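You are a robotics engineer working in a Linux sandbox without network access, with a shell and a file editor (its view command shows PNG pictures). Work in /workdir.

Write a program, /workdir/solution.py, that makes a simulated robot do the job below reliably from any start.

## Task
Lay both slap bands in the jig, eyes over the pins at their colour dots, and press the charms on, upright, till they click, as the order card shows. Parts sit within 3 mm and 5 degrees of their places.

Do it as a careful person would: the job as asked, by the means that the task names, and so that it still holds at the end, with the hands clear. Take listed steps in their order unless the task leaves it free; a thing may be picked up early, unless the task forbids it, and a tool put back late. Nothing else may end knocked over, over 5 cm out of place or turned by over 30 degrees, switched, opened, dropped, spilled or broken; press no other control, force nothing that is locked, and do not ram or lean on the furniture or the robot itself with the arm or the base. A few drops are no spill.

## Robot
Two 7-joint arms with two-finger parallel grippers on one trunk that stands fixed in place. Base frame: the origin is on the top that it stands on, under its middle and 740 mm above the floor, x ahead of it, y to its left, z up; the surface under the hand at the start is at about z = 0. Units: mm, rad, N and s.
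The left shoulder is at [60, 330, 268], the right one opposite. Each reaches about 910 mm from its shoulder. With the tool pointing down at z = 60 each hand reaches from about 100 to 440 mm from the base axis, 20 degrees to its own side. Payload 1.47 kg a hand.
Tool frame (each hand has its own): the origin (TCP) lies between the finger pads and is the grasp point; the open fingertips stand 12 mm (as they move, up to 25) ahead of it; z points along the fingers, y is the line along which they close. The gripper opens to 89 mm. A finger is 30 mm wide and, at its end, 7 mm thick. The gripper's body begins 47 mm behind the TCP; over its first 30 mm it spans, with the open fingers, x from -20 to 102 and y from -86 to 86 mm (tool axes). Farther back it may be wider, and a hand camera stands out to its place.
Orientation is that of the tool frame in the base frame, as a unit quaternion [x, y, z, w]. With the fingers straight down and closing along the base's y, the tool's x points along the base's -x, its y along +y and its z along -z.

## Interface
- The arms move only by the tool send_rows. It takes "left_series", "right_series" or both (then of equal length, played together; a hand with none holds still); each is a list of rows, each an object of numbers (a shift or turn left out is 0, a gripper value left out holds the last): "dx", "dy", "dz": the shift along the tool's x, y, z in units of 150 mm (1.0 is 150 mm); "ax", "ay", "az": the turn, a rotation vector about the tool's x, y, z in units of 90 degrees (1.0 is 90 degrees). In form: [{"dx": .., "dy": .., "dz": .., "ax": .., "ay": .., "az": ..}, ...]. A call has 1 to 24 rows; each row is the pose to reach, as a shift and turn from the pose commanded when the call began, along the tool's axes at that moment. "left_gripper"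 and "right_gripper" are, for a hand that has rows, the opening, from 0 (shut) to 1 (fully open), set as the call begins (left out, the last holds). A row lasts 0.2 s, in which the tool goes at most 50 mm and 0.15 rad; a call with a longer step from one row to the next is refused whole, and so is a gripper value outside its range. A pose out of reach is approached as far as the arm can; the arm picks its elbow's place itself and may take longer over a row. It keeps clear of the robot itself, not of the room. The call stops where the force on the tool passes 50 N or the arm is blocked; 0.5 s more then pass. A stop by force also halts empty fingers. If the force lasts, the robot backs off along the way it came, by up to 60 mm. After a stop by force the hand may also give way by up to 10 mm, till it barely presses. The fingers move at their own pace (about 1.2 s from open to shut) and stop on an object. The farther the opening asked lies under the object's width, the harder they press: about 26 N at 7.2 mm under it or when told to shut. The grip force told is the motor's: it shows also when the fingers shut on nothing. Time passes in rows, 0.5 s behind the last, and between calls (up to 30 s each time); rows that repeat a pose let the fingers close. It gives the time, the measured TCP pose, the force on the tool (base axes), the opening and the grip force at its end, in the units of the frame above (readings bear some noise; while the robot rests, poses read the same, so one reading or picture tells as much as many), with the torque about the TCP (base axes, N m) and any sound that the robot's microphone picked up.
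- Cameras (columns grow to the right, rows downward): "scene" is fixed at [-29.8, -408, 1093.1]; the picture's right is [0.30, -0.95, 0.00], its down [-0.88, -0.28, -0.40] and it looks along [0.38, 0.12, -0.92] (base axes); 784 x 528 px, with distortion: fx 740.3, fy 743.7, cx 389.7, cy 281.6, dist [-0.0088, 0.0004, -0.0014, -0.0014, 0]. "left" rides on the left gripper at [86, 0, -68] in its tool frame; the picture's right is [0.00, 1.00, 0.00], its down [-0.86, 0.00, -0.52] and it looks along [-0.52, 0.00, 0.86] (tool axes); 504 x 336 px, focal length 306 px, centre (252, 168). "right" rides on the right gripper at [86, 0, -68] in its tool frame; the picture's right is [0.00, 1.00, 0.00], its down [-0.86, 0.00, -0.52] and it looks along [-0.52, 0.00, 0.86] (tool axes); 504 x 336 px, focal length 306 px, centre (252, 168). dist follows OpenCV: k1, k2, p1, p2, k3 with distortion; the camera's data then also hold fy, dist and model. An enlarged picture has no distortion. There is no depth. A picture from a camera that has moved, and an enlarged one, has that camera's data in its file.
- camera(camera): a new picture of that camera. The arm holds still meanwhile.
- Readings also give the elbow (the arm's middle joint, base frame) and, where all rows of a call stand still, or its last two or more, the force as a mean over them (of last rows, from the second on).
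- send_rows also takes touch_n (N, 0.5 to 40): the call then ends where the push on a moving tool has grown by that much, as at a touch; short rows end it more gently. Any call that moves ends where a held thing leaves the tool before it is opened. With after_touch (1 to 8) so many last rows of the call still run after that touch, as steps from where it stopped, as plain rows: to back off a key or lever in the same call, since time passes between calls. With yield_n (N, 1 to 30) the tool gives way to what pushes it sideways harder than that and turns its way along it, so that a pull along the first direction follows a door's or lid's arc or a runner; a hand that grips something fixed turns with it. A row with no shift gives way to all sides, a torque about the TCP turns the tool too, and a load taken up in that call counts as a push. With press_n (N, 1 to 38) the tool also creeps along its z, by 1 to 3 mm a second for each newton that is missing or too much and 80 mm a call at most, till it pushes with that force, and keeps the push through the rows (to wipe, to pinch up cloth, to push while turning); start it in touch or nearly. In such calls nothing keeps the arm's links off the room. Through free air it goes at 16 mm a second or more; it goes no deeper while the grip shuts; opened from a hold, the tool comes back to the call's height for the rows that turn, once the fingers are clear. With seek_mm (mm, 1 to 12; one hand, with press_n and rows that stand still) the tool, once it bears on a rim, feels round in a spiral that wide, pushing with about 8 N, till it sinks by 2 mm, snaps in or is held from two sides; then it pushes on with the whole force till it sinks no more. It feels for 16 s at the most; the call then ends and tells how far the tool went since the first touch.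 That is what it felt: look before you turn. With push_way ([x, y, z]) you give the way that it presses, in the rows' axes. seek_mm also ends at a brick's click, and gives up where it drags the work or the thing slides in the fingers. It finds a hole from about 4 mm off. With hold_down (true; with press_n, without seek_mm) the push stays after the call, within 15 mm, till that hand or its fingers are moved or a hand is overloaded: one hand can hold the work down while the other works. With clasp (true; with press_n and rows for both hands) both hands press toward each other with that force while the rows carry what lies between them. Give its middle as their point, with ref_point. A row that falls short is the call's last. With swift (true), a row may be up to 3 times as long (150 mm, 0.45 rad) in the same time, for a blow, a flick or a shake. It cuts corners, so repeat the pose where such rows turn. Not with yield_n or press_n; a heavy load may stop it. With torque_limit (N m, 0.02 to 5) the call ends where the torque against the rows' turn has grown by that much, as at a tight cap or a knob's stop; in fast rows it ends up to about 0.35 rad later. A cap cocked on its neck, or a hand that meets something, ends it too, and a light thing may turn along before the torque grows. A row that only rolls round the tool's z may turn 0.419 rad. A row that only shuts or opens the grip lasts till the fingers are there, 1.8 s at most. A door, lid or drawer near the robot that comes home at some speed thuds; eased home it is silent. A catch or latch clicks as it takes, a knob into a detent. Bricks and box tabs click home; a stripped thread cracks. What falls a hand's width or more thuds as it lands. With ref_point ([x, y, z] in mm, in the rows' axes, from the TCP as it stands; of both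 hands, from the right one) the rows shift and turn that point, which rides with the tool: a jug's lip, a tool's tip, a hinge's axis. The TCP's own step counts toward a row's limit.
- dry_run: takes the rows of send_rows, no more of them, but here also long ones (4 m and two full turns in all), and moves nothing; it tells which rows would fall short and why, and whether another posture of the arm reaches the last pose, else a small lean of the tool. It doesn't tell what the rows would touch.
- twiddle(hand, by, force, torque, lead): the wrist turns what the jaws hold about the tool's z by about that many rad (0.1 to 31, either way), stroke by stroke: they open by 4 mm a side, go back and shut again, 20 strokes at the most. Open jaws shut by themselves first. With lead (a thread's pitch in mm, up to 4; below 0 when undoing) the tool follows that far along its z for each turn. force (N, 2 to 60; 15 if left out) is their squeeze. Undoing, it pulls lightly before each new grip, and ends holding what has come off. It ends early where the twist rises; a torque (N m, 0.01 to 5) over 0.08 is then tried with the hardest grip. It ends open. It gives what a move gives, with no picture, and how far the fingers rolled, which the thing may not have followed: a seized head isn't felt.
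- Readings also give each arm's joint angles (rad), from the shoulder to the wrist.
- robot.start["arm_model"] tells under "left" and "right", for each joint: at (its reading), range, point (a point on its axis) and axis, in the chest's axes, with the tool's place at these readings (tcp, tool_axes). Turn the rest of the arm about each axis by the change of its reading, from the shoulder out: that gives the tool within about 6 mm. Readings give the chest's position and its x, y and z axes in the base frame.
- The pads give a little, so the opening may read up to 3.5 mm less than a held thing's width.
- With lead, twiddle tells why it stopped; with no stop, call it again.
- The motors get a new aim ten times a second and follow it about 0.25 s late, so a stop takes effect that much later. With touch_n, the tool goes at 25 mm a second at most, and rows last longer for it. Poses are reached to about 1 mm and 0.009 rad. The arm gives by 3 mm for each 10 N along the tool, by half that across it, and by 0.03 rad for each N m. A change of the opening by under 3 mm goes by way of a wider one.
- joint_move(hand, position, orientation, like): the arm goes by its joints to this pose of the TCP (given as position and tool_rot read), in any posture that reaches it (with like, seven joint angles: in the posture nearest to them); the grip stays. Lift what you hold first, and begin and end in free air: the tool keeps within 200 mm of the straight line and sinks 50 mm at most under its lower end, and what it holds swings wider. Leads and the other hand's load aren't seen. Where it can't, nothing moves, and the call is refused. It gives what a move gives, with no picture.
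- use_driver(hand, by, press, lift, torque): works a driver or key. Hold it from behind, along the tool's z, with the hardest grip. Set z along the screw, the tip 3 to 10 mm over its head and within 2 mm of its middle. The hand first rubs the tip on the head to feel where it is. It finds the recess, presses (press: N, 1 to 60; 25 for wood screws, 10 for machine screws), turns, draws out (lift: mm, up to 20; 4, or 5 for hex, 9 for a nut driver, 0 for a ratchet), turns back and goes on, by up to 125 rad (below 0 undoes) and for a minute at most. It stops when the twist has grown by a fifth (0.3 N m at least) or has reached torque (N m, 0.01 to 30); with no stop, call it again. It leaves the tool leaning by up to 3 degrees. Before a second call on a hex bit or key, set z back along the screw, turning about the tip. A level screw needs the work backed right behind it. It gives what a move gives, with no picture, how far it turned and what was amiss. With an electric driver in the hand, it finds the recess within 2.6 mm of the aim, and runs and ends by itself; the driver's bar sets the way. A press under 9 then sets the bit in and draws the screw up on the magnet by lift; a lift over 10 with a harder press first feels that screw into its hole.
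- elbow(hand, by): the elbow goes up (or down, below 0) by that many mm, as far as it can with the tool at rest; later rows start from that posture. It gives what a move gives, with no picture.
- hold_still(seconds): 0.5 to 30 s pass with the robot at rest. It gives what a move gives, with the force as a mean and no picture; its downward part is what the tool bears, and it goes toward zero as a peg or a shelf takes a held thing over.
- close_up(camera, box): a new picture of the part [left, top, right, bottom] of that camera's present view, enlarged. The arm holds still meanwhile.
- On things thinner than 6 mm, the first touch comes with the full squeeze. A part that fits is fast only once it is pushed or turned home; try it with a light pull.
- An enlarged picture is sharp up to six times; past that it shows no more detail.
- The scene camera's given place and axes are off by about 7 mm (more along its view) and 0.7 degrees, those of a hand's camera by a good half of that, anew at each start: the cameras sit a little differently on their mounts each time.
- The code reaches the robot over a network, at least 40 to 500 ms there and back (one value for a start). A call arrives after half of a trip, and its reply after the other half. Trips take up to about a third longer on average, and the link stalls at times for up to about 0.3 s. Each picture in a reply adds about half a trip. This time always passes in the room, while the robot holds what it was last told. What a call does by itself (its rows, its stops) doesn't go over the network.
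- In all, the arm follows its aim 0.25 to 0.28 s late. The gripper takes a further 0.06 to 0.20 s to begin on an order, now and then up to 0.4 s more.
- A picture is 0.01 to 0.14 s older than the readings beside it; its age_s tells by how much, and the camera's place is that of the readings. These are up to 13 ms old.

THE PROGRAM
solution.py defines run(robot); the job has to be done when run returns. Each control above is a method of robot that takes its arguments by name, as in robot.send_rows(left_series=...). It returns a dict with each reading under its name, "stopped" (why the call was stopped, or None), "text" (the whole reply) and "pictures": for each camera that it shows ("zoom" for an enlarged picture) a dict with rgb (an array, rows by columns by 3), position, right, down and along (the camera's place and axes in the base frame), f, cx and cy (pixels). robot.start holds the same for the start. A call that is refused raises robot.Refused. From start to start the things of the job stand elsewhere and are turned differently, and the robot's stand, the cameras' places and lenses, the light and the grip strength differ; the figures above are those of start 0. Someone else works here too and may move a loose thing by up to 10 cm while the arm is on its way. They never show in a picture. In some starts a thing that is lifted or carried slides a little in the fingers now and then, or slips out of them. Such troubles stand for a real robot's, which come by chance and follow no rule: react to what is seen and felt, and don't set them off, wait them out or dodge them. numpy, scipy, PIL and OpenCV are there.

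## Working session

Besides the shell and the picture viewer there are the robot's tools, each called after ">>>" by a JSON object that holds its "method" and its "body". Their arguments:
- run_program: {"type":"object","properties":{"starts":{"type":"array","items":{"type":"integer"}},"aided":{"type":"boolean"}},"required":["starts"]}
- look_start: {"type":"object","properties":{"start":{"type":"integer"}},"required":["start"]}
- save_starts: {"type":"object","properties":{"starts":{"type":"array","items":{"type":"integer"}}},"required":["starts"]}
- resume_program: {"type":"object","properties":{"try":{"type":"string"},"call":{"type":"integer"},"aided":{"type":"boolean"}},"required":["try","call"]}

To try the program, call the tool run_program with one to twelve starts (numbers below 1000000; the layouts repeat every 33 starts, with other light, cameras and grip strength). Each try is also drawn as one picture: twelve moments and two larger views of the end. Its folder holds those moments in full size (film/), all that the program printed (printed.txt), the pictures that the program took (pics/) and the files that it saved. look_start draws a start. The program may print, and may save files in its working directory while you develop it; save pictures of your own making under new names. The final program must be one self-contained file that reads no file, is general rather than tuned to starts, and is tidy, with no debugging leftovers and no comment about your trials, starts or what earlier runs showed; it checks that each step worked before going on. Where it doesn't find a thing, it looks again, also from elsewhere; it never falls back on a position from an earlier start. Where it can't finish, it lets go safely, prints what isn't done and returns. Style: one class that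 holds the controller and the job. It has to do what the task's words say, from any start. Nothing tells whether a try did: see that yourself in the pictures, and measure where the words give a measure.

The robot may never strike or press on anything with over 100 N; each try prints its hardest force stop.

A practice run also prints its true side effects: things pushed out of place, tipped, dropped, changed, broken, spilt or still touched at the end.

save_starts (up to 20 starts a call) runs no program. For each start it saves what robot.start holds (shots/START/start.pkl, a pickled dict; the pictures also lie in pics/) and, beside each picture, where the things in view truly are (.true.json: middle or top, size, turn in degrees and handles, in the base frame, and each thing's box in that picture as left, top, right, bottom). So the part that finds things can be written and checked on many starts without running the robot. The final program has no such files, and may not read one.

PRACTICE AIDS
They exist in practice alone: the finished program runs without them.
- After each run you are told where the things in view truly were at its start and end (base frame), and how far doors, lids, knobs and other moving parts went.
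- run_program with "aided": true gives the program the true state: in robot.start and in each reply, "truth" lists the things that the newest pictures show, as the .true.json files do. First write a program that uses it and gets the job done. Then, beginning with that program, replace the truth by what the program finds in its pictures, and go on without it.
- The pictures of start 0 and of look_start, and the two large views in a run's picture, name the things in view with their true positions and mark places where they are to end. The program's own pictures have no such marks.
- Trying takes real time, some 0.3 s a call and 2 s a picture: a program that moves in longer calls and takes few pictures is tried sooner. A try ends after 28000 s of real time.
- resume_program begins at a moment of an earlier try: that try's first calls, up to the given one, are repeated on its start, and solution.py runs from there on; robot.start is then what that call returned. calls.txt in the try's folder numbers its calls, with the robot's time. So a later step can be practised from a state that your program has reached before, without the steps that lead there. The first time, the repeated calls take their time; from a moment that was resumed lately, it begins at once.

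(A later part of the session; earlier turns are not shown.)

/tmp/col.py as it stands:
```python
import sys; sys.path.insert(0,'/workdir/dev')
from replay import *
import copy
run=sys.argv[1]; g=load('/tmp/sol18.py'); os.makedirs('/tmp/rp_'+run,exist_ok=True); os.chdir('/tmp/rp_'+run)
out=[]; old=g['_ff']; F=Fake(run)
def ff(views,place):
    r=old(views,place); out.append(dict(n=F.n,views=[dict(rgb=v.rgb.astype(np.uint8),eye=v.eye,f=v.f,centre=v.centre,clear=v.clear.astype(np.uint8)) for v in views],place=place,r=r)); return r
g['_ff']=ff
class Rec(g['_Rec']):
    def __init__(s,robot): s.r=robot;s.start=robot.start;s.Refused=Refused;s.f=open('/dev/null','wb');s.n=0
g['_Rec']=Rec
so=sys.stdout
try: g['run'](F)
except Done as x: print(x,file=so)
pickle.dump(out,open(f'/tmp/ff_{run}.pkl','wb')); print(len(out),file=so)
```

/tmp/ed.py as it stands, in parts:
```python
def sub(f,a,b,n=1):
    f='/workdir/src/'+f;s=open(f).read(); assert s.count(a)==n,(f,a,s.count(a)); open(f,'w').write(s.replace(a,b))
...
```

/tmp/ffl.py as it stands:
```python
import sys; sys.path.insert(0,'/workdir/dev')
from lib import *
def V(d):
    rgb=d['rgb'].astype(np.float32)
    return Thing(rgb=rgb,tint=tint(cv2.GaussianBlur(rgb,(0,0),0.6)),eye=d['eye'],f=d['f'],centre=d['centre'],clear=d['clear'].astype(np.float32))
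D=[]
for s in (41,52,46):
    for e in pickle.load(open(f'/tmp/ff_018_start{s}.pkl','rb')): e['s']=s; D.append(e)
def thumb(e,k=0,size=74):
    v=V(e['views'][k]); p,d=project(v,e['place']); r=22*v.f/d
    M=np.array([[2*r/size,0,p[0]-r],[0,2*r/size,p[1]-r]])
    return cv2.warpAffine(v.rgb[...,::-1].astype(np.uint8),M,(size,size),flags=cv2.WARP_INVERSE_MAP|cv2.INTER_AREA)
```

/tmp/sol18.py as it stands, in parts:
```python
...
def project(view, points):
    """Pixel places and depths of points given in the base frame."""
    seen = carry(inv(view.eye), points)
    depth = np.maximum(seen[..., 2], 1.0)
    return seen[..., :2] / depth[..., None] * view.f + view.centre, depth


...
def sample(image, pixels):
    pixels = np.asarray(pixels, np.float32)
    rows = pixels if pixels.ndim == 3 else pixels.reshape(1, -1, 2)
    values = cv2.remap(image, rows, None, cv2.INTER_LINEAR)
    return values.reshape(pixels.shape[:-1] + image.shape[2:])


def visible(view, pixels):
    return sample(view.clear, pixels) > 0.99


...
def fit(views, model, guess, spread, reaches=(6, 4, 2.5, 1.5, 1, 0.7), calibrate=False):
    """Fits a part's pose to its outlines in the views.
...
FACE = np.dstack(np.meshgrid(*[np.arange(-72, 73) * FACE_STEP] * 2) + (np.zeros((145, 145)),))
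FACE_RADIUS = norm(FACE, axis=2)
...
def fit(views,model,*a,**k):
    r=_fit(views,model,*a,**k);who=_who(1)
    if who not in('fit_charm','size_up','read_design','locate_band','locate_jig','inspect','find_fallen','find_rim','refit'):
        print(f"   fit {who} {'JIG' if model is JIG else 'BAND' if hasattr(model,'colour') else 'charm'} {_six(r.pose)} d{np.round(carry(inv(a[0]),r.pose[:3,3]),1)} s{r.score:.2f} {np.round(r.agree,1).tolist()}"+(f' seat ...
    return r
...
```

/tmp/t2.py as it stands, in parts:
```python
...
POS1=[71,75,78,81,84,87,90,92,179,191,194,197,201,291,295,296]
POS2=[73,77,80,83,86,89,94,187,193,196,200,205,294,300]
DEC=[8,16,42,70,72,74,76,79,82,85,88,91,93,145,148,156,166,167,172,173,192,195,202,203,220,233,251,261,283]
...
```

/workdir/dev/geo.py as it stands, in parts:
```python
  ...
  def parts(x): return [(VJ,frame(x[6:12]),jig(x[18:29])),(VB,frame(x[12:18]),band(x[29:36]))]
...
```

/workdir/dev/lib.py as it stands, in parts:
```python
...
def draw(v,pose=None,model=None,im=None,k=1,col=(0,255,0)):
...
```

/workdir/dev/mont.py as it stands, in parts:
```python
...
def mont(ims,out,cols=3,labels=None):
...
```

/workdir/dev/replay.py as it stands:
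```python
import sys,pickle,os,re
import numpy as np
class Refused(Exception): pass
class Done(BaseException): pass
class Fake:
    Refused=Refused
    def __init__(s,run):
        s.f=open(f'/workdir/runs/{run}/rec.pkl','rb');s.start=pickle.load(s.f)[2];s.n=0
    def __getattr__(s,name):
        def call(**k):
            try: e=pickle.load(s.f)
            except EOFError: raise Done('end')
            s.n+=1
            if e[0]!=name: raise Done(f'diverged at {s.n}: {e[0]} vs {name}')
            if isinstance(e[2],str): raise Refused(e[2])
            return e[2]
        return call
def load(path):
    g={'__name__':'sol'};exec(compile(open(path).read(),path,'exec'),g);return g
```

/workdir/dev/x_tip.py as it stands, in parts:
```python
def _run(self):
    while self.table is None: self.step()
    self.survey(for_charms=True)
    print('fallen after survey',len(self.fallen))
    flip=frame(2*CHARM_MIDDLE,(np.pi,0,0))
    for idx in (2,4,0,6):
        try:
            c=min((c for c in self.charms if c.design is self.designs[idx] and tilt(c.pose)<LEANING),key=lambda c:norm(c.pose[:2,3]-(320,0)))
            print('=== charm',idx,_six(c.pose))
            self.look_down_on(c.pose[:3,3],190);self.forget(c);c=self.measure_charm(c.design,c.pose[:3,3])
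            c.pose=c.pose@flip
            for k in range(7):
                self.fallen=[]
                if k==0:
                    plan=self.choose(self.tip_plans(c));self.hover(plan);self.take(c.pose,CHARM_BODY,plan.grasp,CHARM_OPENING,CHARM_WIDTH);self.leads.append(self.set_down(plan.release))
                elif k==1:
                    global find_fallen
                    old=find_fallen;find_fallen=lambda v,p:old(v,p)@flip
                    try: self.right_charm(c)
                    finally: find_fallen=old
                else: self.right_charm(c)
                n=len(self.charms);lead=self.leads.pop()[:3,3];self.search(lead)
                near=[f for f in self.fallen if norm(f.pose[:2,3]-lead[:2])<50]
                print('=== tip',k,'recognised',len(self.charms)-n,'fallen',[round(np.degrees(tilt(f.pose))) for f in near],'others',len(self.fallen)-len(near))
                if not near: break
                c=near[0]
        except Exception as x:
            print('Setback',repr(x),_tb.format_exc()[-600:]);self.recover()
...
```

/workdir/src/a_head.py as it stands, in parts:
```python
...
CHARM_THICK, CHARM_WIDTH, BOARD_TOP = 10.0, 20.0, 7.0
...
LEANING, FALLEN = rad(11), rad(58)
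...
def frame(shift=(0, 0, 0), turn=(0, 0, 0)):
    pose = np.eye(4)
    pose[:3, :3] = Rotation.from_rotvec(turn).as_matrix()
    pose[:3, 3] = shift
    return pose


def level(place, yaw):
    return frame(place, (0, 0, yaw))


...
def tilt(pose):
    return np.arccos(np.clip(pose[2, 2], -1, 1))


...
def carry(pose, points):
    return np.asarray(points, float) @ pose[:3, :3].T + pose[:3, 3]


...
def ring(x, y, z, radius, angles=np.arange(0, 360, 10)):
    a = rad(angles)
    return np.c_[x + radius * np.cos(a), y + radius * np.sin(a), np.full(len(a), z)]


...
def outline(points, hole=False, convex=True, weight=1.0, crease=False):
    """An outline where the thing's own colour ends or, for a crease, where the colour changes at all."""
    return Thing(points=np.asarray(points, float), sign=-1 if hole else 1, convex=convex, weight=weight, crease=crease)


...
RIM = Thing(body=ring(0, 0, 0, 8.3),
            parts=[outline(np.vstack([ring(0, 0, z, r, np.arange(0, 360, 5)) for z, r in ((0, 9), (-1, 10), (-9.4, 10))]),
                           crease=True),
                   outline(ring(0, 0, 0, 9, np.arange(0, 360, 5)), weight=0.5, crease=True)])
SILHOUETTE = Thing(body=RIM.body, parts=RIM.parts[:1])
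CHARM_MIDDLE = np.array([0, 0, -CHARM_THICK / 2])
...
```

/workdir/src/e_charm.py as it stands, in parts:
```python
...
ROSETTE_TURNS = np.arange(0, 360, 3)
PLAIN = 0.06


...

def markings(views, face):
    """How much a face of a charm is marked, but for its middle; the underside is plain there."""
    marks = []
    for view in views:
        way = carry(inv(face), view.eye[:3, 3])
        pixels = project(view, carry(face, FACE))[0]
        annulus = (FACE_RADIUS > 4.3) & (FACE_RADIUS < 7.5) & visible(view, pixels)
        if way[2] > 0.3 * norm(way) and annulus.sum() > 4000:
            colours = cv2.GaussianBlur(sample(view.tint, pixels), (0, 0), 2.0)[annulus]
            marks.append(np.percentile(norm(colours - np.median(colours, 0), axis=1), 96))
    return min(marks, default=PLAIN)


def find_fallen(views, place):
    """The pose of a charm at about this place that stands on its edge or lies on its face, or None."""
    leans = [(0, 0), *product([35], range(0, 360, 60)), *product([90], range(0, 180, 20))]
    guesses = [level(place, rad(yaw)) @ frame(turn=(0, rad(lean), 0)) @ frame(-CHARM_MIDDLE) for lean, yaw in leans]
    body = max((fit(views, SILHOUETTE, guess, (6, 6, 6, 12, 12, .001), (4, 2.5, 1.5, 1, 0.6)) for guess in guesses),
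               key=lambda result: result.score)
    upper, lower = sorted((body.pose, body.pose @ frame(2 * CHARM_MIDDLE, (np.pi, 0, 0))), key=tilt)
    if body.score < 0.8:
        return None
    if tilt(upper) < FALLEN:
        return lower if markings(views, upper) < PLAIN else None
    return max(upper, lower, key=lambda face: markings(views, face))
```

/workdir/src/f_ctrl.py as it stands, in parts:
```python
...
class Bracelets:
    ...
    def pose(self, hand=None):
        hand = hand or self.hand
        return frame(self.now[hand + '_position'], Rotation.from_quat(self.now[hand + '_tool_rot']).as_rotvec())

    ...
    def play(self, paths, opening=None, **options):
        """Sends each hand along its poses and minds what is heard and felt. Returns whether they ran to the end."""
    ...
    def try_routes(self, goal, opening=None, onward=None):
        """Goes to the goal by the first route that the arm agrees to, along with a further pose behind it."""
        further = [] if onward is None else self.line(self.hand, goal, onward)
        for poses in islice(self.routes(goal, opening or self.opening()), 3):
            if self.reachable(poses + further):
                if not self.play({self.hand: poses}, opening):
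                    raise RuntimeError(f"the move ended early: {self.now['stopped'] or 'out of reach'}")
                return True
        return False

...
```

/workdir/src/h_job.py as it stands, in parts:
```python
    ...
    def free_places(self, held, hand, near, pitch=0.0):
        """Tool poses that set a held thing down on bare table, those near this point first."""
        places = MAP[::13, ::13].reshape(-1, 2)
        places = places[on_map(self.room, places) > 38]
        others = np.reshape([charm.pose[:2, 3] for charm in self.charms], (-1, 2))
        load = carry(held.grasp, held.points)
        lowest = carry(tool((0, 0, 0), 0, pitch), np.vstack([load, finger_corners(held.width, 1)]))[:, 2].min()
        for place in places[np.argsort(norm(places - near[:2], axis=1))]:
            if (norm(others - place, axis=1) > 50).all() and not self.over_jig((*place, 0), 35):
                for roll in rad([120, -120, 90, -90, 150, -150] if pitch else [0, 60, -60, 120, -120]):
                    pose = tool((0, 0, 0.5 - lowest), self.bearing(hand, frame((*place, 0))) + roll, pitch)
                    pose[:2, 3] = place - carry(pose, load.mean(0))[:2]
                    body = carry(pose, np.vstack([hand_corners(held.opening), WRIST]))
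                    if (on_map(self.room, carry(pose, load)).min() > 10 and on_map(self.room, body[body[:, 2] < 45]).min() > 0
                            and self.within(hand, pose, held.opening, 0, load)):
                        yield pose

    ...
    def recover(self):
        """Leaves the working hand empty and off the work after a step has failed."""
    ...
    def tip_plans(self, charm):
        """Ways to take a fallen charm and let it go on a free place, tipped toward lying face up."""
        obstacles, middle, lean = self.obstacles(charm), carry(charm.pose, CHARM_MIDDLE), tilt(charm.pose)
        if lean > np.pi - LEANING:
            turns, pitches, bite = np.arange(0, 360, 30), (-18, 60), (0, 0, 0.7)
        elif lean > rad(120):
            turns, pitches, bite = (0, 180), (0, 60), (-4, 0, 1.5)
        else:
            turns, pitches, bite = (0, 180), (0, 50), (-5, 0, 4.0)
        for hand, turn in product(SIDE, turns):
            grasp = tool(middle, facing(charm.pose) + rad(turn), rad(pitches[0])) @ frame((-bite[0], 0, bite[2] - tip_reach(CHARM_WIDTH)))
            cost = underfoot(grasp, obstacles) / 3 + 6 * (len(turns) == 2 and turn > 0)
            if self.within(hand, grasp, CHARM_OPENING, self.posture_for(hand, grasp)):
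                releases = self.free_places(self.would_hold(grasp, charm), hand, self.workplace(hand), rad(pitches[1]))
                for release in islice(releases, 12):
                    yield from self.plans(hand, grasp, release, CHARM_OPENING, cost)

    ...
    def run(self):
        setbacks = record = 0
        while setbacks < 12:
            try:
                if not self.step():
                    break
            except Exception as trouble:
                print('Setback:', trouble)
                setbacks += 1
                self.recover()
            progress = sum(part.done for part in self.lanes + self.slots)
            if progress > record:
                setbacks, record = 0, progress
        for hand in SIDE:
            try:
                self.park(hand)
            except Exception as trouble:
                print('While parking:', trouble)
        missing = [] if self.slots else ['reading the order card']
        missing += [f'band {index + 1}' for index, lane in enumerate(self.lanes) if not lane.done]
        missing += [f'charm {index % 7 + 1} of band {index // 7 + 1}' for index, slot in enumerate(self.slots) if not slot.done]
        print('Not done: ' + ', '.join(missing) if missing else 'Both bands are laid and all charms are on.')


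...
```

```bash
cd /workdir; sed -n 358,368p runs/018_start52/log.txt | cut -c1-420; sed -n 366,378p runs/018_start41/log.txt | cut -c1-200; sed -n 168,226p src/h_job.py
```

```text
=== charm 6 523.0 244.9 10.0 y5.54 t3.0
#345 t422.2 look_down_on/take_posture R9 [296.6, -494.5, 219.8] F[-0.6, -0.2, 0.3] w89.2  
#346 t426.6 JOINT _run/look_down_on/take_posture right like[-0.6, -0.3, -0.0, 2.4, 0.0, 0.9, -0.2] got[-0.6, -0.6, 0.0, 2.6, 0.0, 1.2, -0.2] 
#348 t431.4 _run/look_down_on R20 [424.0, 210.6, 110.5] F[-0.4, -0.3, -0.5] w89.2 {'gripper': 1.0} 
#349 t432.6 _run/look_down_on R3 [505.8, 211.8, 110.4] F[0.0, 0.9, -0.1] w89.2 {'gripper': 1.0} 
#350 pic _run/look_down_on right [0, 0, 504, 336]
#351 pic _run/measure_charm right [169, 67, 337, 179]
   charm 6 523.3 244.3 9.9 y5.27 t0.0 s0.982 rim0.88 k1.051 [0.07 0.03]
#353 t438.9 hover/travel R20 [509.9, 228.9, 104.1] F[0.8, -0.9, 0.7] w32.3 {'gripper': 0.36} ['right hand out of reach, approached as far as the arm can: row 12 (row 12: the arm is stretched; short by 4.0 mm and 0.105 rad)']
#354 t439.7 hover/travel R1 [509.7, 229.0, 103.2] F[-0.5, 0.8, 0.6] w32.3 {'gripper': 0.36} 
Setback RuntimeError('the move ended early: out of reach') ^^^^^^^^^^^^^^^^^^^^^^^^^^^^^^^^^^^^^^^^^^^^^^^^^^^^^^^^^^^^^^^^^^^^^
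=== charm 0 441.3 -7.0 10.3 y-125.70 t0.2
#367 t550.5 look_down_on/take_posture L16 [296.2, 496.4, 221.6] F[-0.7, -0.1, 0.6] w89.0  
#368 t554.6 JOINT _run/look_down_on/take_posture left like[-0.6, -0.3, -0.0, 2.4, 0.0, 0.9, -2.1] got[-0.6, -0.6, -0.0, 2.6, -0.0, 1.2, -2.0] 
#370 t558.1 _run/look_down_on L13 [474.1, 10.3, 110.1] F[-0.1, 0.3, 0.2] w89.0 {'gripper': 1.0} 
#371 pic _run/look_down_on left [0, 0, 504, 336]
#372 pic _run/measure_charm left [160, 75, 328, 187]
   charm 0 441.8 -6.9 11.4 y-125.95 t0.0 s0.990 rim0.87 k1.026 [ 0.06 -0.04]
#374 t568.9 hover/travel L6 [434.2, -9.0, 98.0] F[0.2, 0.7, -0.2] w32.0 {'gripper': 0.36} 
#375 t570.3 _run/take L3 [435.7, -10.1, 41.0] F[0.2, 0.3, -0.7] w32.0 {'gripper': 0.36} 
#376 t572.2 _run/take L6 [434.1, -9.2, 29.4] F[0.8, -0.9, -0.6] w32.0 {'touch_n': 5.0} 
#377 t573.7 take/grip L1 [434.0, -9.2, 29.3] F[-0.6, 0.7, 0.3] w12.0 {'gripper': 0.13} 
#378 t575.1 take/grip L1 [434.0, -9.2, 29.3] F[-0.3, 0.5, 0.6] w32.0 {'gripper': 0.36} 
Setback RuntimeError('the thing is not in the fingers') Traceback (most recent call last):
    def jig_points(self, near):
        """Points (x, y, top) of the jig and of all that stands on it round a place, but for a stud right there."""
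        points = [lattice(np.linspace(-140, 140, 71), np.linspace(-75, 75, 31), [0])]
        points += [guide + lattice((-4, 0, 4), (-3.5, 3.5), [4]) for guide in GUIDES]
        for lane in self.lanes:
            points += [lattice(np.arange(-114, 115, 4), lane.y + np.array([-12, 0, 12]), [BAND_THICK])]
            points += [disc_points((EYE_X, lane.y), 8.0, [2.5])]
        for slot in self.slots:
            if apart(self.slot_pose(slot), near) > 8:
                top, radii = (BAND_THICK + CHARM_THICK, (5, 10)) if slot.charm else (BAND_THICK + 5, [3])
                points.append(disc_points((slot.x, slot.lane.y), top, radii))
        points = carry(self.jig, np.vstack(points))
        return points[norm(points[:, :2] - near[:2, 3], axis=1) < 45]

    def obstacles(self, charm):
        gaps = norm(self.spots[:, :2] - charm.pose[:2, 3], axis=1)
        others = [disc_points(place, BOARD_TOP + CHARM_THICK) for place in self.spots[(gaps > 20) & (gaps < 60)]]
        return np.vstack([charm.clutter, self.jig_points(charm.pose)] + others)

    @staticmethod
    def charm_grasp(charm, yaw, offset=0.0):
        """The tool pose that takes a charm at this pose with this yaw, the charm this far off the pads' middle."""
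        middle = carry(charm, CHARM_MIDDLE)
        tips = middle[2] - 2.0 if tilt(charm) < LEANING else max(middle[2] - 2.0, BOARD_TOP + 1.5)
        return tool((*middle[:2], tips + tip_reach(CHARM_WIDTH)), yaw) @ frame((-offset, 0, 0))

    def holds(self, slot):
        """The ways in which a hand could hold a charm that sits on this stud; across the band is best."""
        seat, holds = self.slot_pose(slot), []
        obstacles = self.jig_points(seat)
        for turn, offset in product(rad(np.arange(0, 360, 15)), (0, 6, -6)):
            pose = self.charm_grasp(seat, heading(seat) + turn, offset)
            if not underfoot(pose, obstacles):
                cost = 0.6 * abs(np.sin(turn)) + abs(offset) / 8
                holds += [plan for hand in SIDE
                          for plan in self.plans(hand, pose, pose, CHARM_OPENING, cost, slot=slot, offset=offset)]
        return holds

    def charm_plans(self, charm, holds):
        """Ways to take a flat charm so that it comes upright into one of these holds."""
        obstacles = self.obstacles(charm)
        for hold, fold in product(holds, range(charm.design.folds * (tilt(charm.pose) < LEANING))):
            turn = heading(hold.release) - heading(self.jig) + 2 * np.pi * fold / charm.design.folds
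            grasp = self.charm_grasp(charm.pose, heading(charm.pose) + turn, hold.offset)
            if not underfoot(grasp, obstacles):
                yield from self.plans(hold.hand, grasp, hold.release, CHARM_OPENING, hold.cost, slot=hold.slot)

    def relay_plans(self, charm, holds):
        """Ways to bring a charm to a free place on the table from which it can go into one of these holds."""
        obstacles, best = self.obstacles(charm), sorted(holds, key=lambda hold: hold.cost)[:6]
        leaning = tilt(charm.pose) > LEANING
        turns = rad([0, 10, -10, 180, 170, 190] if leaning else np.arange(0, 360, 15))
        for hand in SIDE:
            grasps = [plan for turn, offset in product(turns, (0, 7, -7))
                      for pose in [self.charm_grasp(charm.pose, facing(charm.pose) + turn, offset)]
                      for cost in [underfoot(pose, obstacles) + abs(offset) / 10 + leaning * (abs(np.sin(turn)) + 0.3 * abs(turn))]
                      for plan in self.plans(hand, pose, pose, CHARM_OPENING, cost)]
            for plan in sorted(grasps, key=lambda plan: plan.cost)[:3]:
                held = self.would_hold(plan.grasp, charm)
```

```bash
cd /workdir; cat /tmp/ed.py; cat > /tmp/e1.py <<'E'
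from ed import *
s=open('/workdir/src/e_charm.py').read()
s=s[:s.index('def markings(')]+'''def markings(views, face):
    """Above 0 where the views show a sign on this face of a charm, below 0 where they show the plain underside and its hole."""
    marks = []
    for view in views:
        way = carry(inv(face), view.eye[:3, 3])
        pixels = project(view, carry(face, FACE))[0]
        annulus = (FACE_RADIUS > 4.5) & (FACE_RADIUS < 7.5) & visible(view, pixels)
        if way[2] > 0.3 * norm(way) and annulus.sum() > 4000:
            colours = cv2.GaussianBlur(np.log(sample(view.rgb, pixels) + 10), (0, 0), 2.0)
            colours -= np.median(colours[annulus], 0)
            marks.append(2 * np.percentile(norm(colours[annulus], axis=1), 90) + np.median(colours[FACE_RADIUS < 2]))
    return np.mean(marks) if marks else 0.0


def find_fallen(views, place):
    """The pose of a charm at about this place that stands on its edge or lies on its face, or None."""
    leans, fits = [(0, 0), *product([35], range(0, 360, 60)), *product([90], range(0, 180, 20))], []
    for spread, reaches, needed in ((6, (5, 3, 2, 1, 0.6), 0.5), (2, (1.5, 1, 0.6), 0.8 ** len(views))):
        guesses = [level(place, rad(yaw)) @ frame(turn=(0, rad(lean), 0)) @ frame(-CHARM_MIDDLE) for lean, yaw in leans]
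        fits += [fit(views, SILHOUETTE, guess, (spread, spread, spread, 12, 12, .001), reaches) for guess in guesses]
        body = max(fits, key=lambda result: result.score)
        if body.score < needed:
            return None
        place = carry(body.pose, CHARM_MIDDLE)
    upper, lower = sorted((body.pose, body.pose @ frame(2 * CHARM_MIDDLE, (np.pi, 0, 0))), key=tilt)
    if tilt(upper) < FALLEN:
        return lower if markings(views, upper) < 0 else None
    return max(upper, lower, key=lambda face: markings(views, face))
'''
s=s.replace('PLAIN = 0.06\n','')
open('/workdir/src/e_charm.py','w').write(s)
sub('a_head.py','SILHOUETTE = Thing(body=RIM.body, parts=RIM.parts[:1])','SILHOUETTE = Thing(body=RIM.body, parts=[outline(np.vstack([RIM.parts[0].points, ring(0, 0, -CHARM_THICK, 9.4)]), crease=True)])')
sub('h_job.py',"(-18, 60), (0, 0, 0.7)","(-18, 62), (-3.5, 0, -1.4)")
sub('h_job.py',"[charm.pose[:2, 3] for charm in self.charms], (-1, 2))","[charm.pose[:2, 3] for charm in self.charms + self.fallen], (-1, 2))")
sub('f_ctrl.py',"""                if not self.play({self.hand: poses}, opening):
""","""                if not self.play({self.hand: poses}, opening):
                    self.barred.append((self.hand, goal))
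""")
sub('h_job.py',"""                self.recover()
            progress""","""                self.recover()
                if setbacks % 4 == 0:
                    self.barred.clear()
            progress""")
E
cd /tmp; python3 e1.py; cat > /tmp/t4.py <<'E'
from t2 import *
for name,L in (('pos1',POS1),('pos2',POS2),('dec',DEC),('rest',[i for i in range(len(D)) if i not in POS1+POS2+DEC])):
    o=[]
    for i in L:
        r=find_fallen([V(v) for v in D[i]['views']],D[i]['place'])
        if name!='rest' or r is not None: o.append(f"{i}:{'-' if r is None else round(np.degrees(tilt(r)))}")
    print(name,*o)
E
time python3 t4.py
```

```text
def sub(f,a,b,n=1):
    f='/workdir/src/'+f;s=open(f).read(); assert s.count(a)==n,(f,a,s.count(a)); open(f,'w').write(s.replace(a,b))
def between(f,a,b,new):
    f='/workdir/src/'+f;s=open(f).read(); assert s.count(a)==1,(f,a,s.count(a));i=s.index(a);j=s.index(b,i+1) if b else len(s);open(f,'w').write(s[:i]+new+s[j:])
pos1 71:88 75:179 78:180 81:179 84:179 87:179 90:88 92:89 179:88 191:89 194:174 197:90 201:176 291:70 295:90 296:-
pos2 73:91 77:178 80:179 83:177 86:179 89:178 94:90 187:90 193:90 196:180 200:90 205:180 294:90 300:90
dec 8:- 16:- 42:- 70:- 72:- 74:- 76:- 79:- 82:- 85:- 88:- 91:- 93:- 145:- 148:- 156:- 166:- 167:- 172:- 173:- 192:- 195:- 202:- 203:- 220:- 233:- 251:- 261:- 283:-
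rest 190:88
real	2m15.027s
user	2m14.716s
sys	0m0.392s
```

```bash
cd /tmp; cat > e2.py <<'E'
from ed import *
sub('e_charm.py',"body = max(fits, key=lambda result: result.score)\n        if body.score < needed","body = max(fits, key=lambda result: result.score - 0.05 * abs(np.sin(2 * tilt(result.pose))))\n        if body.score < needed")
E
python3 e2.py; sed -i "s/('rest',\[i for i in range(len(D)) if i not in POS1+POS2+DEC\])/('x',[190])/" t4.py; python3 t4.py; cd /workdir; sed -i 's/for idx in (2,4,0,6):/for idx in (1,4,3,6,7):/' dev/x_tip.py; dev/build.sh; cat dev/x_tip.py >> solution.py
```

```text
pos1 71:89 75:179 78:180 81:179 84:179 87:179 90:89 92:89 179:88 191:89 194:174 197:90 201:180 291:88 295:90 296:91
pos2 73:91 77:178 80:179 83:177 86:179 89:179 94:90 187:90 193:90 196:180 200:90 205:180 294:90 300:90
dec 8:- 16:- 42:- 70:- 72:- 74:- 76:- 79:- 82:- 85:- 88:- 91:- 93:- 145:- 148:- 156:- 166:- 167:- 172:- 173:- 192:- 195:- 202:- 203:- 220:- 233:- 251:- 261:- 283:-
x 190:88
1861 solution.py
```

>>> {"method": "run_program", "body": {"starts": [41,52,46,47]}}

```text
start 41: the program ran to its end; ended at 901 s after 554 calls; force stops 0; side effects: none; picture: runs/019_start41/film.png
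truly, at the start (base frame, mm): band jig middle [303.0, 226.0, 14.0], turned -179.0 degrees; slap band middle [172.0, 459.0, 18.0], turned -83.0 degrees; heart charm middle [544.0, -184.0, 5.0], turned 9.0 degrees; letter m charm middle [366.0, 674.0, 12.0], turned -180.0 degrees; letter a charm middle [522.0, -11.0, 5.0], turned 38.0 degrees; letter m charm middle [435.0, 577.0, 5.0], turned 98.0 degrees; letter a charm middle [355.0, -151.0, 12.0], turned -151.0 degrees; letter n charm middle [441.0, 376.0, 5.0], turned -50.0 degrees; heart charm middle [442.0, -7.0, 5.0], turned -125.0 degrees; star charm middle [291.0, 526.0, 10.0], turned 169.0 degrees; letter r charm middle [449.0, 486.0, 5.0], turned -145.0 degrees; letter a charm middle [282.0, -34.0, 5.0], turned 45.0 degrees; letter v charm middle [326.0, 602.0, 12.0], turned -64.0 degrees; letter o charm middle [307.0, 34.0, 12.0], turned 172.0 degrees; star charm middle [327.0, 478.0, 12.0], turned -153.0 degrees; letter e charm middle [379.0, 56.0, 12.0], turned -53.0 degrees
truly, at the end (base frame, mm): band jig middle [303.0, 226.0, 14.0], turned -179.0 degrees; slap band middle [172.0, 459.0, 18.0], turned -83.0 degrees; slap band middle [141.0, -15.0, 18.0], turned -72.0 degrees; heart charm middle [544.0, -184.0, 5.0], turned 9.0 degrees; letter m charm middle [366.0, 674.0, 12.0], turned -180.0 degrees; letter a charm middle [522.0, -11.0, 5.0], turned 38.0 degrees; letter m charm middle [462.0, -89.0, 5.0], turned 40.0 degrees; letter a charm middle [355.0, -151.0, 12.0], turned -151.0 degrees; letter n charm middle [502.0, -121.0, 5.0], turned -93.0 degrees; heart charm middle [442.0, -7.0, 5.0], turned -125.0 degrees; star charm middle [291.0, 526.0, 10.0], turned 169.0 degrees; letter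 b charm middle [225.0, -155.0, 5.0], turned -178.0 degrees; letter r charm middle [460.0, -168.0, 10.0], turned 127.0 degrees; letter a charm middle [282.0, -34.0, 5.0], turned 45.0 degrees; letter v charm middle [531.0, -94.0, 10.0], turned 47.0 degrees; letter o charm middle [307.0, 34.0, 12.0], turned 172.0 degrees
Setback ValueError('min() iterable argument is empty') Traceback (most recent call last):
Setback RuntimeError('the thing is not in the fingers') Traceback (most recent call last):
Setback RuntimeError('the thing is not in the fingers') Traceback (most recent call last):
Setback RuntimeError('the place was not free') Traceback (most recent call last):
#554 t901.1 recover/rise L3 [535.5, -96.2, 99.8] F[0.1, 0.1, -0.4] w32.5  
real 1644 sim 901.1

start 52: the program ran to its end; ended at 623 s after 450 calls; force stops 0; side effects: none; picture: runs/019_start52/film.png
truly, at the start (base frame, mm): band jig middle [307.0, -114.0, 14.0], turned -178.0 degrees; slap band middle [236.0, 296.0, 18.0], turned -85.0 degrees; slap band middle [200.0, -369.0, 18.0], turned -101.0 degrees; heart charm middle [525.0, -443.0, 5.0], turned 136.0 degrees; letter m charm middle [420.0, 426.0, 5.0], turned -152.0 degrees; letter a charm middle [366.0, -422.0, 12.0], turned 6.0 degrees; letter m charm middle [441.0, 329.0, 5.0], turned -23.0 degrees; letter a charm middle [291.0, -423.0, 12.0], turned 50.0 degrees; letter n charm middle [335.0, 28.0, 5.0], turned -39.0 degrees; heart charm middle [395.0, -313.0, 12.0], turned -69.0 degrees; star charm middle [329.0, 239.0, 12.0], turned -44.0 degrees; letter b charm middle [391.0, -554.0, 5.0], turned 93.0 degrees; letter r charm middle [523.0, 244.0, 5.0], turned 5.0 degrees; letter a charm middle [331.0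, -351.0, 12.0], turned -81.0 degrees; letter v charm middle [296.0, 323.0, 12.0], turned 174.0 degrees; letter o charm middle [343.0, -300.0, 12.0], turned -58.0 degrees
truly, at the end (base frame, mm): band jig middle [307.0, -114.0, 14.0], turned -178.0 degrees; slap band middle [236.0, 296.0, 18.0], turned -85.0 degrees; slap band middle [200.0, -369.0, 18.0], turned -101.0 degrees; heart charm middle [525.0, -443.0, 5.0], turned 136.0 degrees; letter a charm middle [366.0, -422.0, 12.0], turned 6.0 degrees; letter m charm middle [250.0, 34.0, 5.0], turned -123.0 degrees; letter a charm middle [291.0, -423.0, 12.0], turned 50.0 degrees; letter n charm middle [243.0, 86.0, 10.0], turned 156.0 degrees; heart charm middle [395.0, -313.0, 12.0], turned -69.0 degrees; star charm middle [331.0, 239.0, 12.0], turned -44.0 degrees; letter b charm middle [391.0, -554.0, 5.0], turned 93.0 degrees; letter r charm middle [482.0, -267.0, 5.0], turned -80.0 degrees; letter a charm middle [331.0, -351.0, 12.0], turned -81.0 degrees; letter v charm middle [294.0, 324.0, 10.0], turned 171.0 degrees; letter o charm middle [343.0, -300.0, 12.0], turned -58.0 degrees; star charm middle [283.0, 81.0, 5.0], turned 84.0 degrees
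Setback RuntimeError('the thing is not in the fingers') Traceback (most recent call last):
Setback RuntimeError('the place was not free') Traceback (most recent call last):
Setback RuntimeError('the thing is not in the fingers') Traceback (most recent call last):
#450 t623.3 recover/rise L3 [295.2, 312.1, 101.0] F[-0.1, 0.5, 0.2] w31.4  
real 1190 sim 623.3

start 46: the program ran to its end; ended at 399 s after 300 calls; force stops 0; side effects: none; picture: runs/019_start46/film.png
truly, at the start (base frame, mm): band jig middle [289.0, 278.0, 14.0], turned 173.0 degrees; slap band middle [153.0, 518.0, 18.0], turned -81.0 degrees; slap band middle [110.0, 2.0, 18.0], turned -74.0 degrees; heart charm middle [406.0, -197.0, 10.0], turned 48.0 degrees; letter m charm middle [483.0, 743.0, 5.0], turned 173.0 degrees; letter a charm middle [476.0, -92.0, 5.0], turned -149.0 degrees; letter m charm middle [493.0, 521.0, 5.0], turned -30.0 degrees; letter a charm middle [282.0, -104.0, 10.0], turned 131.0 degrees; letter n charm middle [454.0, 464.0, 5.0], turned -63.0 degrees; heart charm middle [400.0, -21.0, 12.0], turned 90.0 degrees; star charm middle [349.0, 546.0, 12.0], turned 86.0 degrees; letter b charm middle [296.0, -204.0, 10.0], turned -87.0 degrees; letter r charm middle [445.0, 508.0, 5.0], turned 159.0 degrees; letter a charm middle [316.0, -75.0, 12.0], turned -67.0 degrees; letter v charm middle [291.0, 733.0, 5.0], turned 144.0 degrees; letter o charm middle [349.0, -28.0, 12.0], turned 145.0 degrees
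truly, at the end (base frame, mm): band jig middle [289.0, 278.0, 14.0], turned 173.0 degrees; slap band middle [153.0, 518.0, 18.0], turned -81.0 degrees; heart charm middle [406.0, -197.0, 10.0], turned 48.0 degrees; letter m charm middle [483.0, 743.0, 5.0], turned 173.0 degrees; letter a charm middle [476.0, -92.0, 5.0], turned -149.0 degrees; letter m charm middle [497.0, 522.0, 5.0], turned -26.0 degrees; letter a charm middle [282.0, -104.0, 10.0], turned 131.0 degrees; letter n charm middle [454.0, 464.0, 5.0], turned -63.0 degrees; heart charm middle [400.0, -21.0, 12.0], turned 90.0 degrees; star charm middle [349.0, 546.0, 12.0], turned 86.0 degrees; letter b charm middle [296.0, -204.0, 10.0], turned -87.0 degrees; letter r charm middle [479.0, 274.0, 10.0], turned 172.0 degrees; letter a charm middle [316.0, -75.0, 12.0], turned -67.0 degrees; letter v charm middle [292.0, 733.0, 5.0], turned 144.0 degrees; letter o charm middle [349.0, -28.0, 12.0], turned 145.0 degrees; star charm middle [253.0, 68.0, 5.0], turned 79.0 degrees
all last):
Setback RuntimeError('what seemed a fallen charm is none') Traceback (most recent call last):
Setback RuntimeError('the fingers came down on something') Traceback (most recent call last):
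Setback ValueError('matmul: Input operand 0 does not have enough dimensions (has 0, gufunc core with signature
Setback RuntimeError('the thing is not in the fingers') Traceback (most recent call last):
#300 t399.0 recover/rise L3 [279.6, 739.6, 97.9] F[0.6, 0.4, 0.4] w31.5  
real 773 sim 399.0

start 47: the program ran to its end; ended at 948 s after 596 calls; force stops 0; side effects: none; picture: runs/019_start47/film.png
truly, at the start (base frame, mm): band jig middle [274.0, -243.0, 14.0], turned -171.0 degrees; slap band middle [147.0, -16.0, 18.0], turned -84.0 degrees; slap band middle [119.0, -529.0, 18.0], turned -62.0 degrees; heart charm middle [460.0, -584.0, 5.0], turned -40.0 degrees; letter m charm middle [559.0, 125.0, 5.0], turned 95.0 degrees; letter a charm middle [383.0, -601.0, 12.0], turned -159.0 degrees; letter m charm middle [379.0, 220.0, 12.0], turned -160.0 degrees; letter a charm middle [312.0, -587.0, 12.0], turned -78.0 degrees; letter n charm middle [373.0, -80.0, 5.0], turned -112.0 degrees; heart charm middle [473.0, -539.0, 5.0], turned -77.0 degrees; star charm middle [346.0, 128.0, 12.0], turned -32.0 degrees; letter b charm middle [362.0, -714.0, 5.0], turned -42.0 degrees; letter r charm middle [481.0, 72.0, 5.0], turned -91.0 degrees; letter a charm middle [317.0, -537.0, 12.0], turned -74.0 degrees; letter v charm middle [321.0, 169.0, 12.0], turned 66.0 degrees; letter o charm middle [325.0, -465.0, 12.0], turned 120.0 degrees
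truly, at the end (base frame, mm): band jig middle [274.0, -243.0, 14.0], turned -171.0 degrees; slap band middle [147.0, -16.0, 18.0], turned -84.0 degrees; slap band middle [119.0, -529.0, 18.0], turned -62.0 degrees; heart charm middle [460.0, -584.0, 5.0], turned -40.0 degrees; letter m charm middle [559.0, 125.0, 5.0], turned 95.0 degrees; letter a charm middle [383.0, -601.0, 12.0], turned -159.0 degrees; letter m charm middle [318.0, -113.0, 5.0], turned -8.0 degrees; letter a charm middle [312.0, -587.0, 12.0], turned -78.0 degrees; letter n charm middle [452.0, -166.0, 5.0], turned -171.0 degrees; heart charm middle [473.0, -539.0, 5.0], turned -77.0 degrees; star charm middle [346.0, 128.0, 12.0], turned -32.0 degrees; letter b charm middle [362.0, -714.0, 5.0], turned -42.0 degrees; letter r charm middle [477.0, 73.0, 5.0], turned -83.0 degrees; letter a charm middle [317.0, -537.0, 12.0], turned -74.0 degrees; letter v charm middle [457.0, 148.0, 5.0], turned -19.0 degrees; letter o charm middle [325.0, -465.0, 12.0], turned 120.0 degrees
Setback RuntimeError('no way to the next pose') Traceback (most recent call last):
Setback RuntimeError('the thing slipped out of the fingers') ^^^^^^^^^^
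=== tip 3 recognised 1 fallen [] others 0
real 1730 sim 945.5
```

```bash
cd /workdir; for s in 41 52 46 47; do echo "--- $s"; grep -n -A900 "fallen after survey" runs/019_start$s/log.txt | grep -E "===|^[0-9]*-Setback|fallen after|While|take/grip|take [LR].*touch" | sed -E 's/ F\[[^]]*\]//; s/\{.*\}//; s/recognised/rec/; s/^[0-9]+-//' | cut -c1-130; done
```

```text
--- 41
197:fallen after survey 0
=== charm 1 435.1 576.5 10.6 y97.73 t1.2
#201 t278.5 _run/take L6 [435.8, 565.3, 29.1] w31.8  
#202 t280.3 take/grip L1 [435.8, 565.2, 29.1] w19.9  
=== tip 0 rec 0 fallen [89] others 0
#228 t321.6 right_charm/take L6 [453.3, -173.7, 32.4] w31.7  
#229 t322.7 right_charm/take L2 [452.4, -174.4, 31.5] w31.7  
#230 t324.6 take/grip L1 [452.8, -174.8, 31.3] w19.9  
=== tip 1 rec 0 fallen [169] others 0
#256 t367.7 right_charm/take L6 [450.6, -92.8, 29.4] w32.1  
#257 t369.6 take/grip L1 [450.6, -92.5, 29.2] w19.8  
=== tip 2 rec 0 fallen [90] others 0
#283 t409.5 right_charm/take L6 [452.7, -172.0, 31.7] w32.3  
#284 t411.6 take/grip L1 [452.7, -172.1, 31.5] w19.7  
=== tip 3 rec 1 fallen [] others 0
Setback ValueError('min() iterable argument is empty') Traceback (most recent call last):
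=== charm 3 441.1 375.4 10.0 y129.58 t1.2
#304 t441.8 _run/take L6 [436.9, 364.4, 30.4] w31.8  
#305 t442.9 _run/take L2 [436.9, 364.4, 29.6] w31.8  
#306 t445.1 take/grip L1 [436.8, 364.4, 29.5] w19.3  
=== tip 0 rec 0 fallen [89] others 0
#332 t486.3 right_charm/take L6 [452.9, -171.4, 31.0] w32.2  
#333 t488.3 take/grip L1 [453.0, -171.6, 31.2] w19.6  
=== tip 1 rec 0 fallen [170] others 0
#358 t534.2 right_charm/take L6 [504.5, -121.9, 28.8] w32.1  
#359 t536.1 take/grip L1 [504.4, -121.9, 29.1] w19.9  
=== tip 2 rec 0 fallen [174] others 0
#384 t581.5 right_charm/take L6 [435.1, -187.2, 30.1] w32.0  
#385 t583.1 take/grip L1 [435.2, -188.4, 33.4] w13.1  
#386 t584.9 take/grip L1 [435.2, -188.3, 33.6] w32.1  
Setback RuntimeError('the thing is not in the fingers') Traceback (most recent call last):
=== charm 6 448.9 485.4 11.6 y-144.88 t7.3
#395 t603.5 _run/take L6 [449.7, 475.3, 29.0] w32.3  
#396 t605.5 take/grip L1 [450.0, 475.3, 29.1] w19.5  
=== tip 0 rec 0 fallen [175, 89] others 0
#422 t650.0 right_charm/take L6 [438.8, -181.4, 25.7] w32.0  
#423 t652.0 take/grip L1 [438.8, -181.4, 25.8] w19.6  
=== tip 1 rec 1 fallen [167] others 0
#450 t707.7 right_charm/take L6 [515.6, -103.3, 29.3] w32.2  
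#451 t709.6 take/grip L1 [515.6, -103.3, 29.3] w20.1  
=== tip 2 rec 0 fallen [89] others 0
#473 t747.8 right_charm/take L6 [578.2, 3.2, 30.4] w32.1  
#474 t750.2 take/grip L1 [578.1, 3.3, 30.4] w19.4  
=== tip 3 rec 0 fallen [165] others 0
#500 t802.8 right_charm/take L6 [510.2, -110.8, 29.3] w32.0  
#501 t805.0 take/grip L1 [511.8, -110.8, 33.4] w11.1  ['stopped in row 1 (left hand): the held thing left the tool; the commanded 
#502 t806.4 take/grip L1 [511.4, -110.8, 33.1] w32.0  
Setback RuntimeError('the thing is not in the fingers') Traceback (most recent call last):
=== charm 7 326.0 601.9 18.0 y-64.51 t1.6
#512 t828.2 _run/take L6 [317.0, 608.5, 36.8] w31.5  
#513 t830.1 take/grip L1 [317.0, 608.6, 37.0] w19.7  
=== tip 0 rec 0 fallen [89] others 2
#542 t878.6 right_charm/take L6 [560.2, -63.9, 32.3] w32.0  
#543 t879.8 right_charm/take L2 [559.3, -64.6, 31.0] w32.0  
#544 t881.8 take/grip L1 [560.2, -64.2, 32.1] w20.1  
Setback RuntimeError('the place was not free') Traceback (most recent call last):
--- 52
180:fallen after survey 0
=== charm 1 441.4 329.6 10.0 y-22.85 t1.2
#184 t205.8 _run/take L6 [444.2, 317.1, 29.6] w32.2  
#185 t207.7 take/grip L1 [444.0, 317.2, 28.8] w19.5  
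=== tip 0 rec 0 fallen [90] others 0
#209 t241.6 right_charm/take L6 [459.1, 164.7, 31.4] w32.0  
#210 t243.5 take/grip L1 [458.7, 164.7, 31.2] w19.9  
=== tip 1 rec 0 fallen [169] others 0
#237 t285.4 right_charm/take L6 [246.2, 35.9, 30.3] w31.6  
#238 t286.4 right_charm/take L2 [244.5, 36.7, 29.1] w31.6  
#239 t288.3 take/grip L1 [244.6, 36.5, 29.2] w19.4  
=== tip 2 rec 0 fallen [89] others 0
#265 t323.9 right_charm/take L6 [455.4, 244.6, 30.8] w32.0  
#266 t325.6 take/grip L1 [455.4, 244.6, 30.7] w19.7  
=== tip 3 rec 1 fallen [] others 0
=== charm 4 332.5 191.2 17.0 y22.29 t3.9
#288 t358.4 _run/take L6 [321.7, 191.3, 36.2] w32.0  
#289 t360.3 take/grip L1 [321.7, 191.3, 36.2] w20.0  
=== tip 0 rec 0 fallen [89] others 0
#320 t404.9 right_charm/take R6 [191.1, 58.6, 30.0] w32.0  
#321 t406.8 take/grip R1 [191.2, 58.7, 29.9] w19.3  
=== tip 1 rec 0 fallen [175] others 0
#357 t465.8 right_charm/take R6 [267.1, 88.1, 29.5] w32.3  
#358 t468.2 take/grip R1 [266.4, 90.2, 34.8] w10.9  ['stopped in row 1 (right hand): the held thing left the tool; the commanded p
#359 t469.4 take/grip R1 [266.6, 89.7, 34.3] w32.4  
Setback RuntimeError('the thing is not in the fingers') Traceback (most recent call last):
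=== charm 3 335.1 27.7 10.0 y141.62 t1.2
#368 t488.6 _run/take R6 [323.7, 31.3, 29.7] w32.1  
#369 t490.3 take/grip R1 [323.8, 31.4, 29.9] w19.5  
=== tip 0 rec 0 fallen [89] others 1
#396 t527.3 right_charm/take R6 [191.7, 90.0, 31.9] w31.8  
#397 t529.0 take/grip R1 [191.8, 90.1, 31.8] w19.7  
Setback RuntimeError('the place was not free') Traceback (most recent call last):
=== charm 6 523.2 244.9 10.0 y5.74 t2.9
#420 t569.7 _run/take R6 [513.0, 243.2, 28.3] w31.9  
#421 t570.7 _run/take R2 [513.0, 241.9, 28.4] w31.9  
#422 t572.6 take/grip R1 [512.9, 242.1, 28.7] w20.0  
=== tip 0 rec 1 fallen [] others 0
=== charm 7 294.8 323.7 16.9 y173.78 t1.6
#447 t618.9 _run/take L6 [294.3, 312.1, 37.0] w32.3  
#448 t620.7 take/grip L1 [295.0, 311.3, 38.5] w11.5  ['stopped in row 1 (left hand): the held thing left the tool; the commanded p
#449 t622.1 take/grip L1 [295.0, 311.3, 38.4] w31.4  
Setback RuntimeError('the thing is not in the fingers') Traceback (most recent call last):
--- 46
194:fallen after survey 0
=== charm 1 491.7 521.5 10.0 y-30.93 t1.0
#191 t226.9 _run/take L6 [494.0, 507.8, 30.2] w31.6  
#192 t228.1 take/grip L1 [494.8, 507.5, 33.0] w14.6  
#193 t230.1 take/grip L1 [494.8, 507.4, 34.0] w31.4  
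Setback RuntimeError('the thing is not in the fingers') Traceback (most recent call last):
=== charm 4 310.2 490.1 14.4 y39.45 t5.6
#202 t249.5 _run/take L6 [310.0, 479.0, 35.0] w32.0  
#203 t251.8 take/grip L1 [310.0, 479.2, 35.4] w20.0  
=== tip 0 rec 0 fallen [84] others 0
#228 t287.1 right_charm/take L6 [474.9, 347.7, 30.0] w32.3  
#229 t289.0 take/grip L1 [475.0, 348.0, 30.7] w19.3  
=== tip 1 rec 0 fallen [172] others 0
Setback RuntimeError('what seemed a fallen charm is none') Traceback (most recent call last):
=== charm 3 453.3 463.7 10.0 y-63.80 t2.0
#259 t335.3 _run/take L7 [451.8, 452.8, 28.3] w31.9  ["stopped in row 7 (left hand): the force on the tool changed by as much as w
Setback RuntimeError('the fingers came down on something') Traceback (most recent call last):
=== charm 6 444.8 508.4 10.0 y158.73 t7.9
#268 t351.1 _run/take L6 [448.1, 496.1, 29.3] w32.1  
#269 t353.1 take/grip L1 [448.2, 496.1, 29.4] w19.8  
=== tip 0 rec 0 fallen [90] others 0
Setback ValueError('matmul: Input operand 0 does not have enough dimensions (has 0, gufunc core with signature (n?,k),(k,m?)->(n?,
=== charm 7 290.9 734.2 10.0 y143.91 t1.3
#297 t394.2 _run/take L6 [280.8, 740.0, 29.1] w32.2  
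#298 t396.2 take/grip L1 [280.2, 741.7, 32.6] w12.1  
#299 t397.8 take/grip L1 [280.0, 741.8, 32.1] w31.5  
Setback RuntimeError('the thing is not in the fingers') Traceback (most recent call last):
--- 47
174:fallen after survey 0
=== charm 1 379.0 219.1 14.3 y-160.29 t2.0
#175 t232.5 _run/take R6 [369.7, 226.4, 36.5] w31.8  
#176 t234.6 take/grip R1 [369.7, 226.5, 36.6] w19.5  
=== tip 0 rec 0 fallen [89] others 0
#203 t283.7 right_charm/take R6 [455.4, -120.8, 31.2] w32.0  
#204 t285.6 take/grip R1 [455.6, -121.0, 30.7] w20.1  
=== tip 1 rec 0 fallen [170] others 0
#231 t331.6 right_charm/take R6 [319.4, -127.0, 29.2] w32.4  
#232 t333.5 take/grip R1 [319.3, -127.1, 29.4] w19.8  
=== tip 2 rec 0 fallen [174] others 0
#258 t377.7 right_charm/take R6 [445.8, -146.8, 29.8] w31.5  
#259 t379.3 take/grip R1 [444.7, -146.4, 29.9] w19.4  
=== tip 3 rec 0 fallen [90] others 0
#284 t421.2 right_charm/take R6 [461.8, -123.5, 31.0] w32.0  
#285 t423.4 take/grip R1 [461.8, -123.6, 31.0] w19.9  
=== tip 4 rec 1 fallen [] others 0
=== charm 4 301.0 34.1 16.9 y-163.48 t0.9
#309 t473.6 _run/take R6 [305.6, 23.9, 36.2] w31.7  
#310 t475.1 take/grip R1 [305.5, 24.1, 36.3] w19.6  
=== tip 0 rec 0 fallen [87] others 0
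#336 t516.8 right_charm/take R6 [478.8, -69.0, 31.2] w31.9  
#337 t518.7 take/grip R1 [478.9, -69.0, 31.3] w19.5  
=== tip 1 rec 0 fallen [179] others 0
#362 t559.4 right_charm/take R6 [440.6, -165.2, 29.0] w31.7  
#363 t561.3 take/grip R1 [440.7, -165.1, 29.2] w19.6  
Setback RuntimeError('no way to the next pose') Traceback (most recent call last):
=== charm 3 372.9 -80.1 10.0 y68.19 t1.0
#387 t600.4 _run/take R6 [375.2, -91.9, 30.0] w31.6  
#388 t602.3 take/grip R1 [374.2, -91.8, 29.3] w19.7  
=== tip 0 rec 0 fallen [89] others 0
#413 t641.7 right_charm/take R6 [480.1, -67.0, 32.1] w32.2  
#414 t642.9 right_charm/take R2 [479.9, -67.0, 31.2] w32.2  
#415 t645.0 take/grip R1 [479.9, -67.0, 31.1] w19.6  
=== tip 1 rec 0 fallen [169] others 0
#443 t690.2 right_charm/take R6 [445.5, -176.5, 28.9] w31.5  
#444 t692.3 take/grip R1 [445.5, -176.6, 29.0] w19.6  
=== tip 2 rec 0 fallen [89] others 0
#469 t735.2 right_charm/take R6 [454.4, -199.3, 31.0] w32.0  
#470 t737.3 take/grip R1 [454.3, -199.4, 30.9] w19.6  
=== tip 3 rec 1 fallen [] others 0
=== charm 6 482.6 71.6 10.0 y-90.51 t1.0
#492 t772.6 _run/take R6 [480.6, 61.0, 30.1] w32.3  
#493 t774.7 take/grip R1 [481.1, 61.3, 32.4] w18.0  
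Setback RuntimeError('the thing slipped out of the fingers') ^^^^^^^^^^
=== charm 7 322.0 168.7 18.9 y66.00 t1.9
#504 t793.8 _run/take R6 [322.3, 157.1, 37.3] w31.6  
#505 t795.9 take/grip R1 [322.4, 157.1, 37.3] w19.5  
=== tip 0 rec 1 fallen [90] others 0
#532 t837.3 right_charm/take R6 [479.9, -68.5, 31.4] w32.0  
#533 t839.5 take/grip R1 [479.8, -68.4, 31.4] w19.8  
=== tip 1 rec 0 fallen [178] others 0
#560 t887.6 right_charm/take L6 [469.2, -95.3, 28.5] w32.2  
#561 t889.5 take/grip L1 [469.2, -95.3, 28.8] w20.2  
=== tip 2 rec 0 fallen [89] others 0
#585 t930.2 right_charm/take L6 [452.5, 12.8, 30.4] w31.7  
#586 t932.1 take/grip L1 [452.5, 12.4, 31.6] w19.9  
=== tip 3 rec 1 fallen [] others 0
```

```bash
cd /workdir; cp solution.py /tmp/sol18.py; (python3 /tmp/col.py 019_start46 | tail -1) & (python3 /tmp/col.py 019_start47 | tail -1); wait; cat > /tmp/t5.py <<'E'
from ffl import *
D2=[e for s in (46,47) for e in pickle.load(open(f'/tmp/ff_019_start{s}.pkl','rb')) if len(e['views'])>1]
ims=[]
for e in D2:
    if e['r'] is not None: continue
    views=[V(v) for v in e['views']];place=e['place']
    leans, fits = [(0, 0), *product([35], range(0, 360, 60)), *product([90], range(0, 180, 20))], []
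    for spread, reaches, needed in ((6, (5, 3, 2, 1, 0.6), 0.5), (2, (1.5, 1, 0.6), 0.8 ** len(views))):
        guesses = [level(place, rad(yaw)) @ frame(turn=(0, rad(lean), 0)) @ frame(-CHARM_MIDDLE) for lean, yaw in leans]
        fits += [fit(views, SILHOUETTE, guess, (spread, spread, spread, 12, 12, .001), reaches) for guess in guesses]
        body = max(fits, key=lambda result: result.score - 0.05 * abs(np.sin(2 * tilt(result.pose))))
        print(e['n'],e['place'],body.score,np.degrees(tilt(body.pose)),carry(body.pose, CHARM_MIDDLE))
        place = carry(body.pose, CHARM_MIDDLE)
    ims+=[draw(v,body.pose,SILHOUETTE,k=2)[150:520,300:700] for v in views]
mont(ims,'/workdir/v/a.png',4)
E
cd /tmp; python3 t5.py
```

```text
89
128
251 [251.49  68.33  10.  ] 0.7392739273927392 32.88407791413954 [251.06  68.18   4.6 ]
251 [251.49  68.33  10.  ] 0.7392739273927392 32.88407791413954 [251.06  68.18   4.6 ]
289 [479.3  273.57  10.  ] 0.6895424836601306 22.553380393420255 [480.01 275.01   7.43]
289 [479.3  273.57  10.  ] 0.6895424836601306 22.553380393420255 [480.01 275.01   7.43]
```

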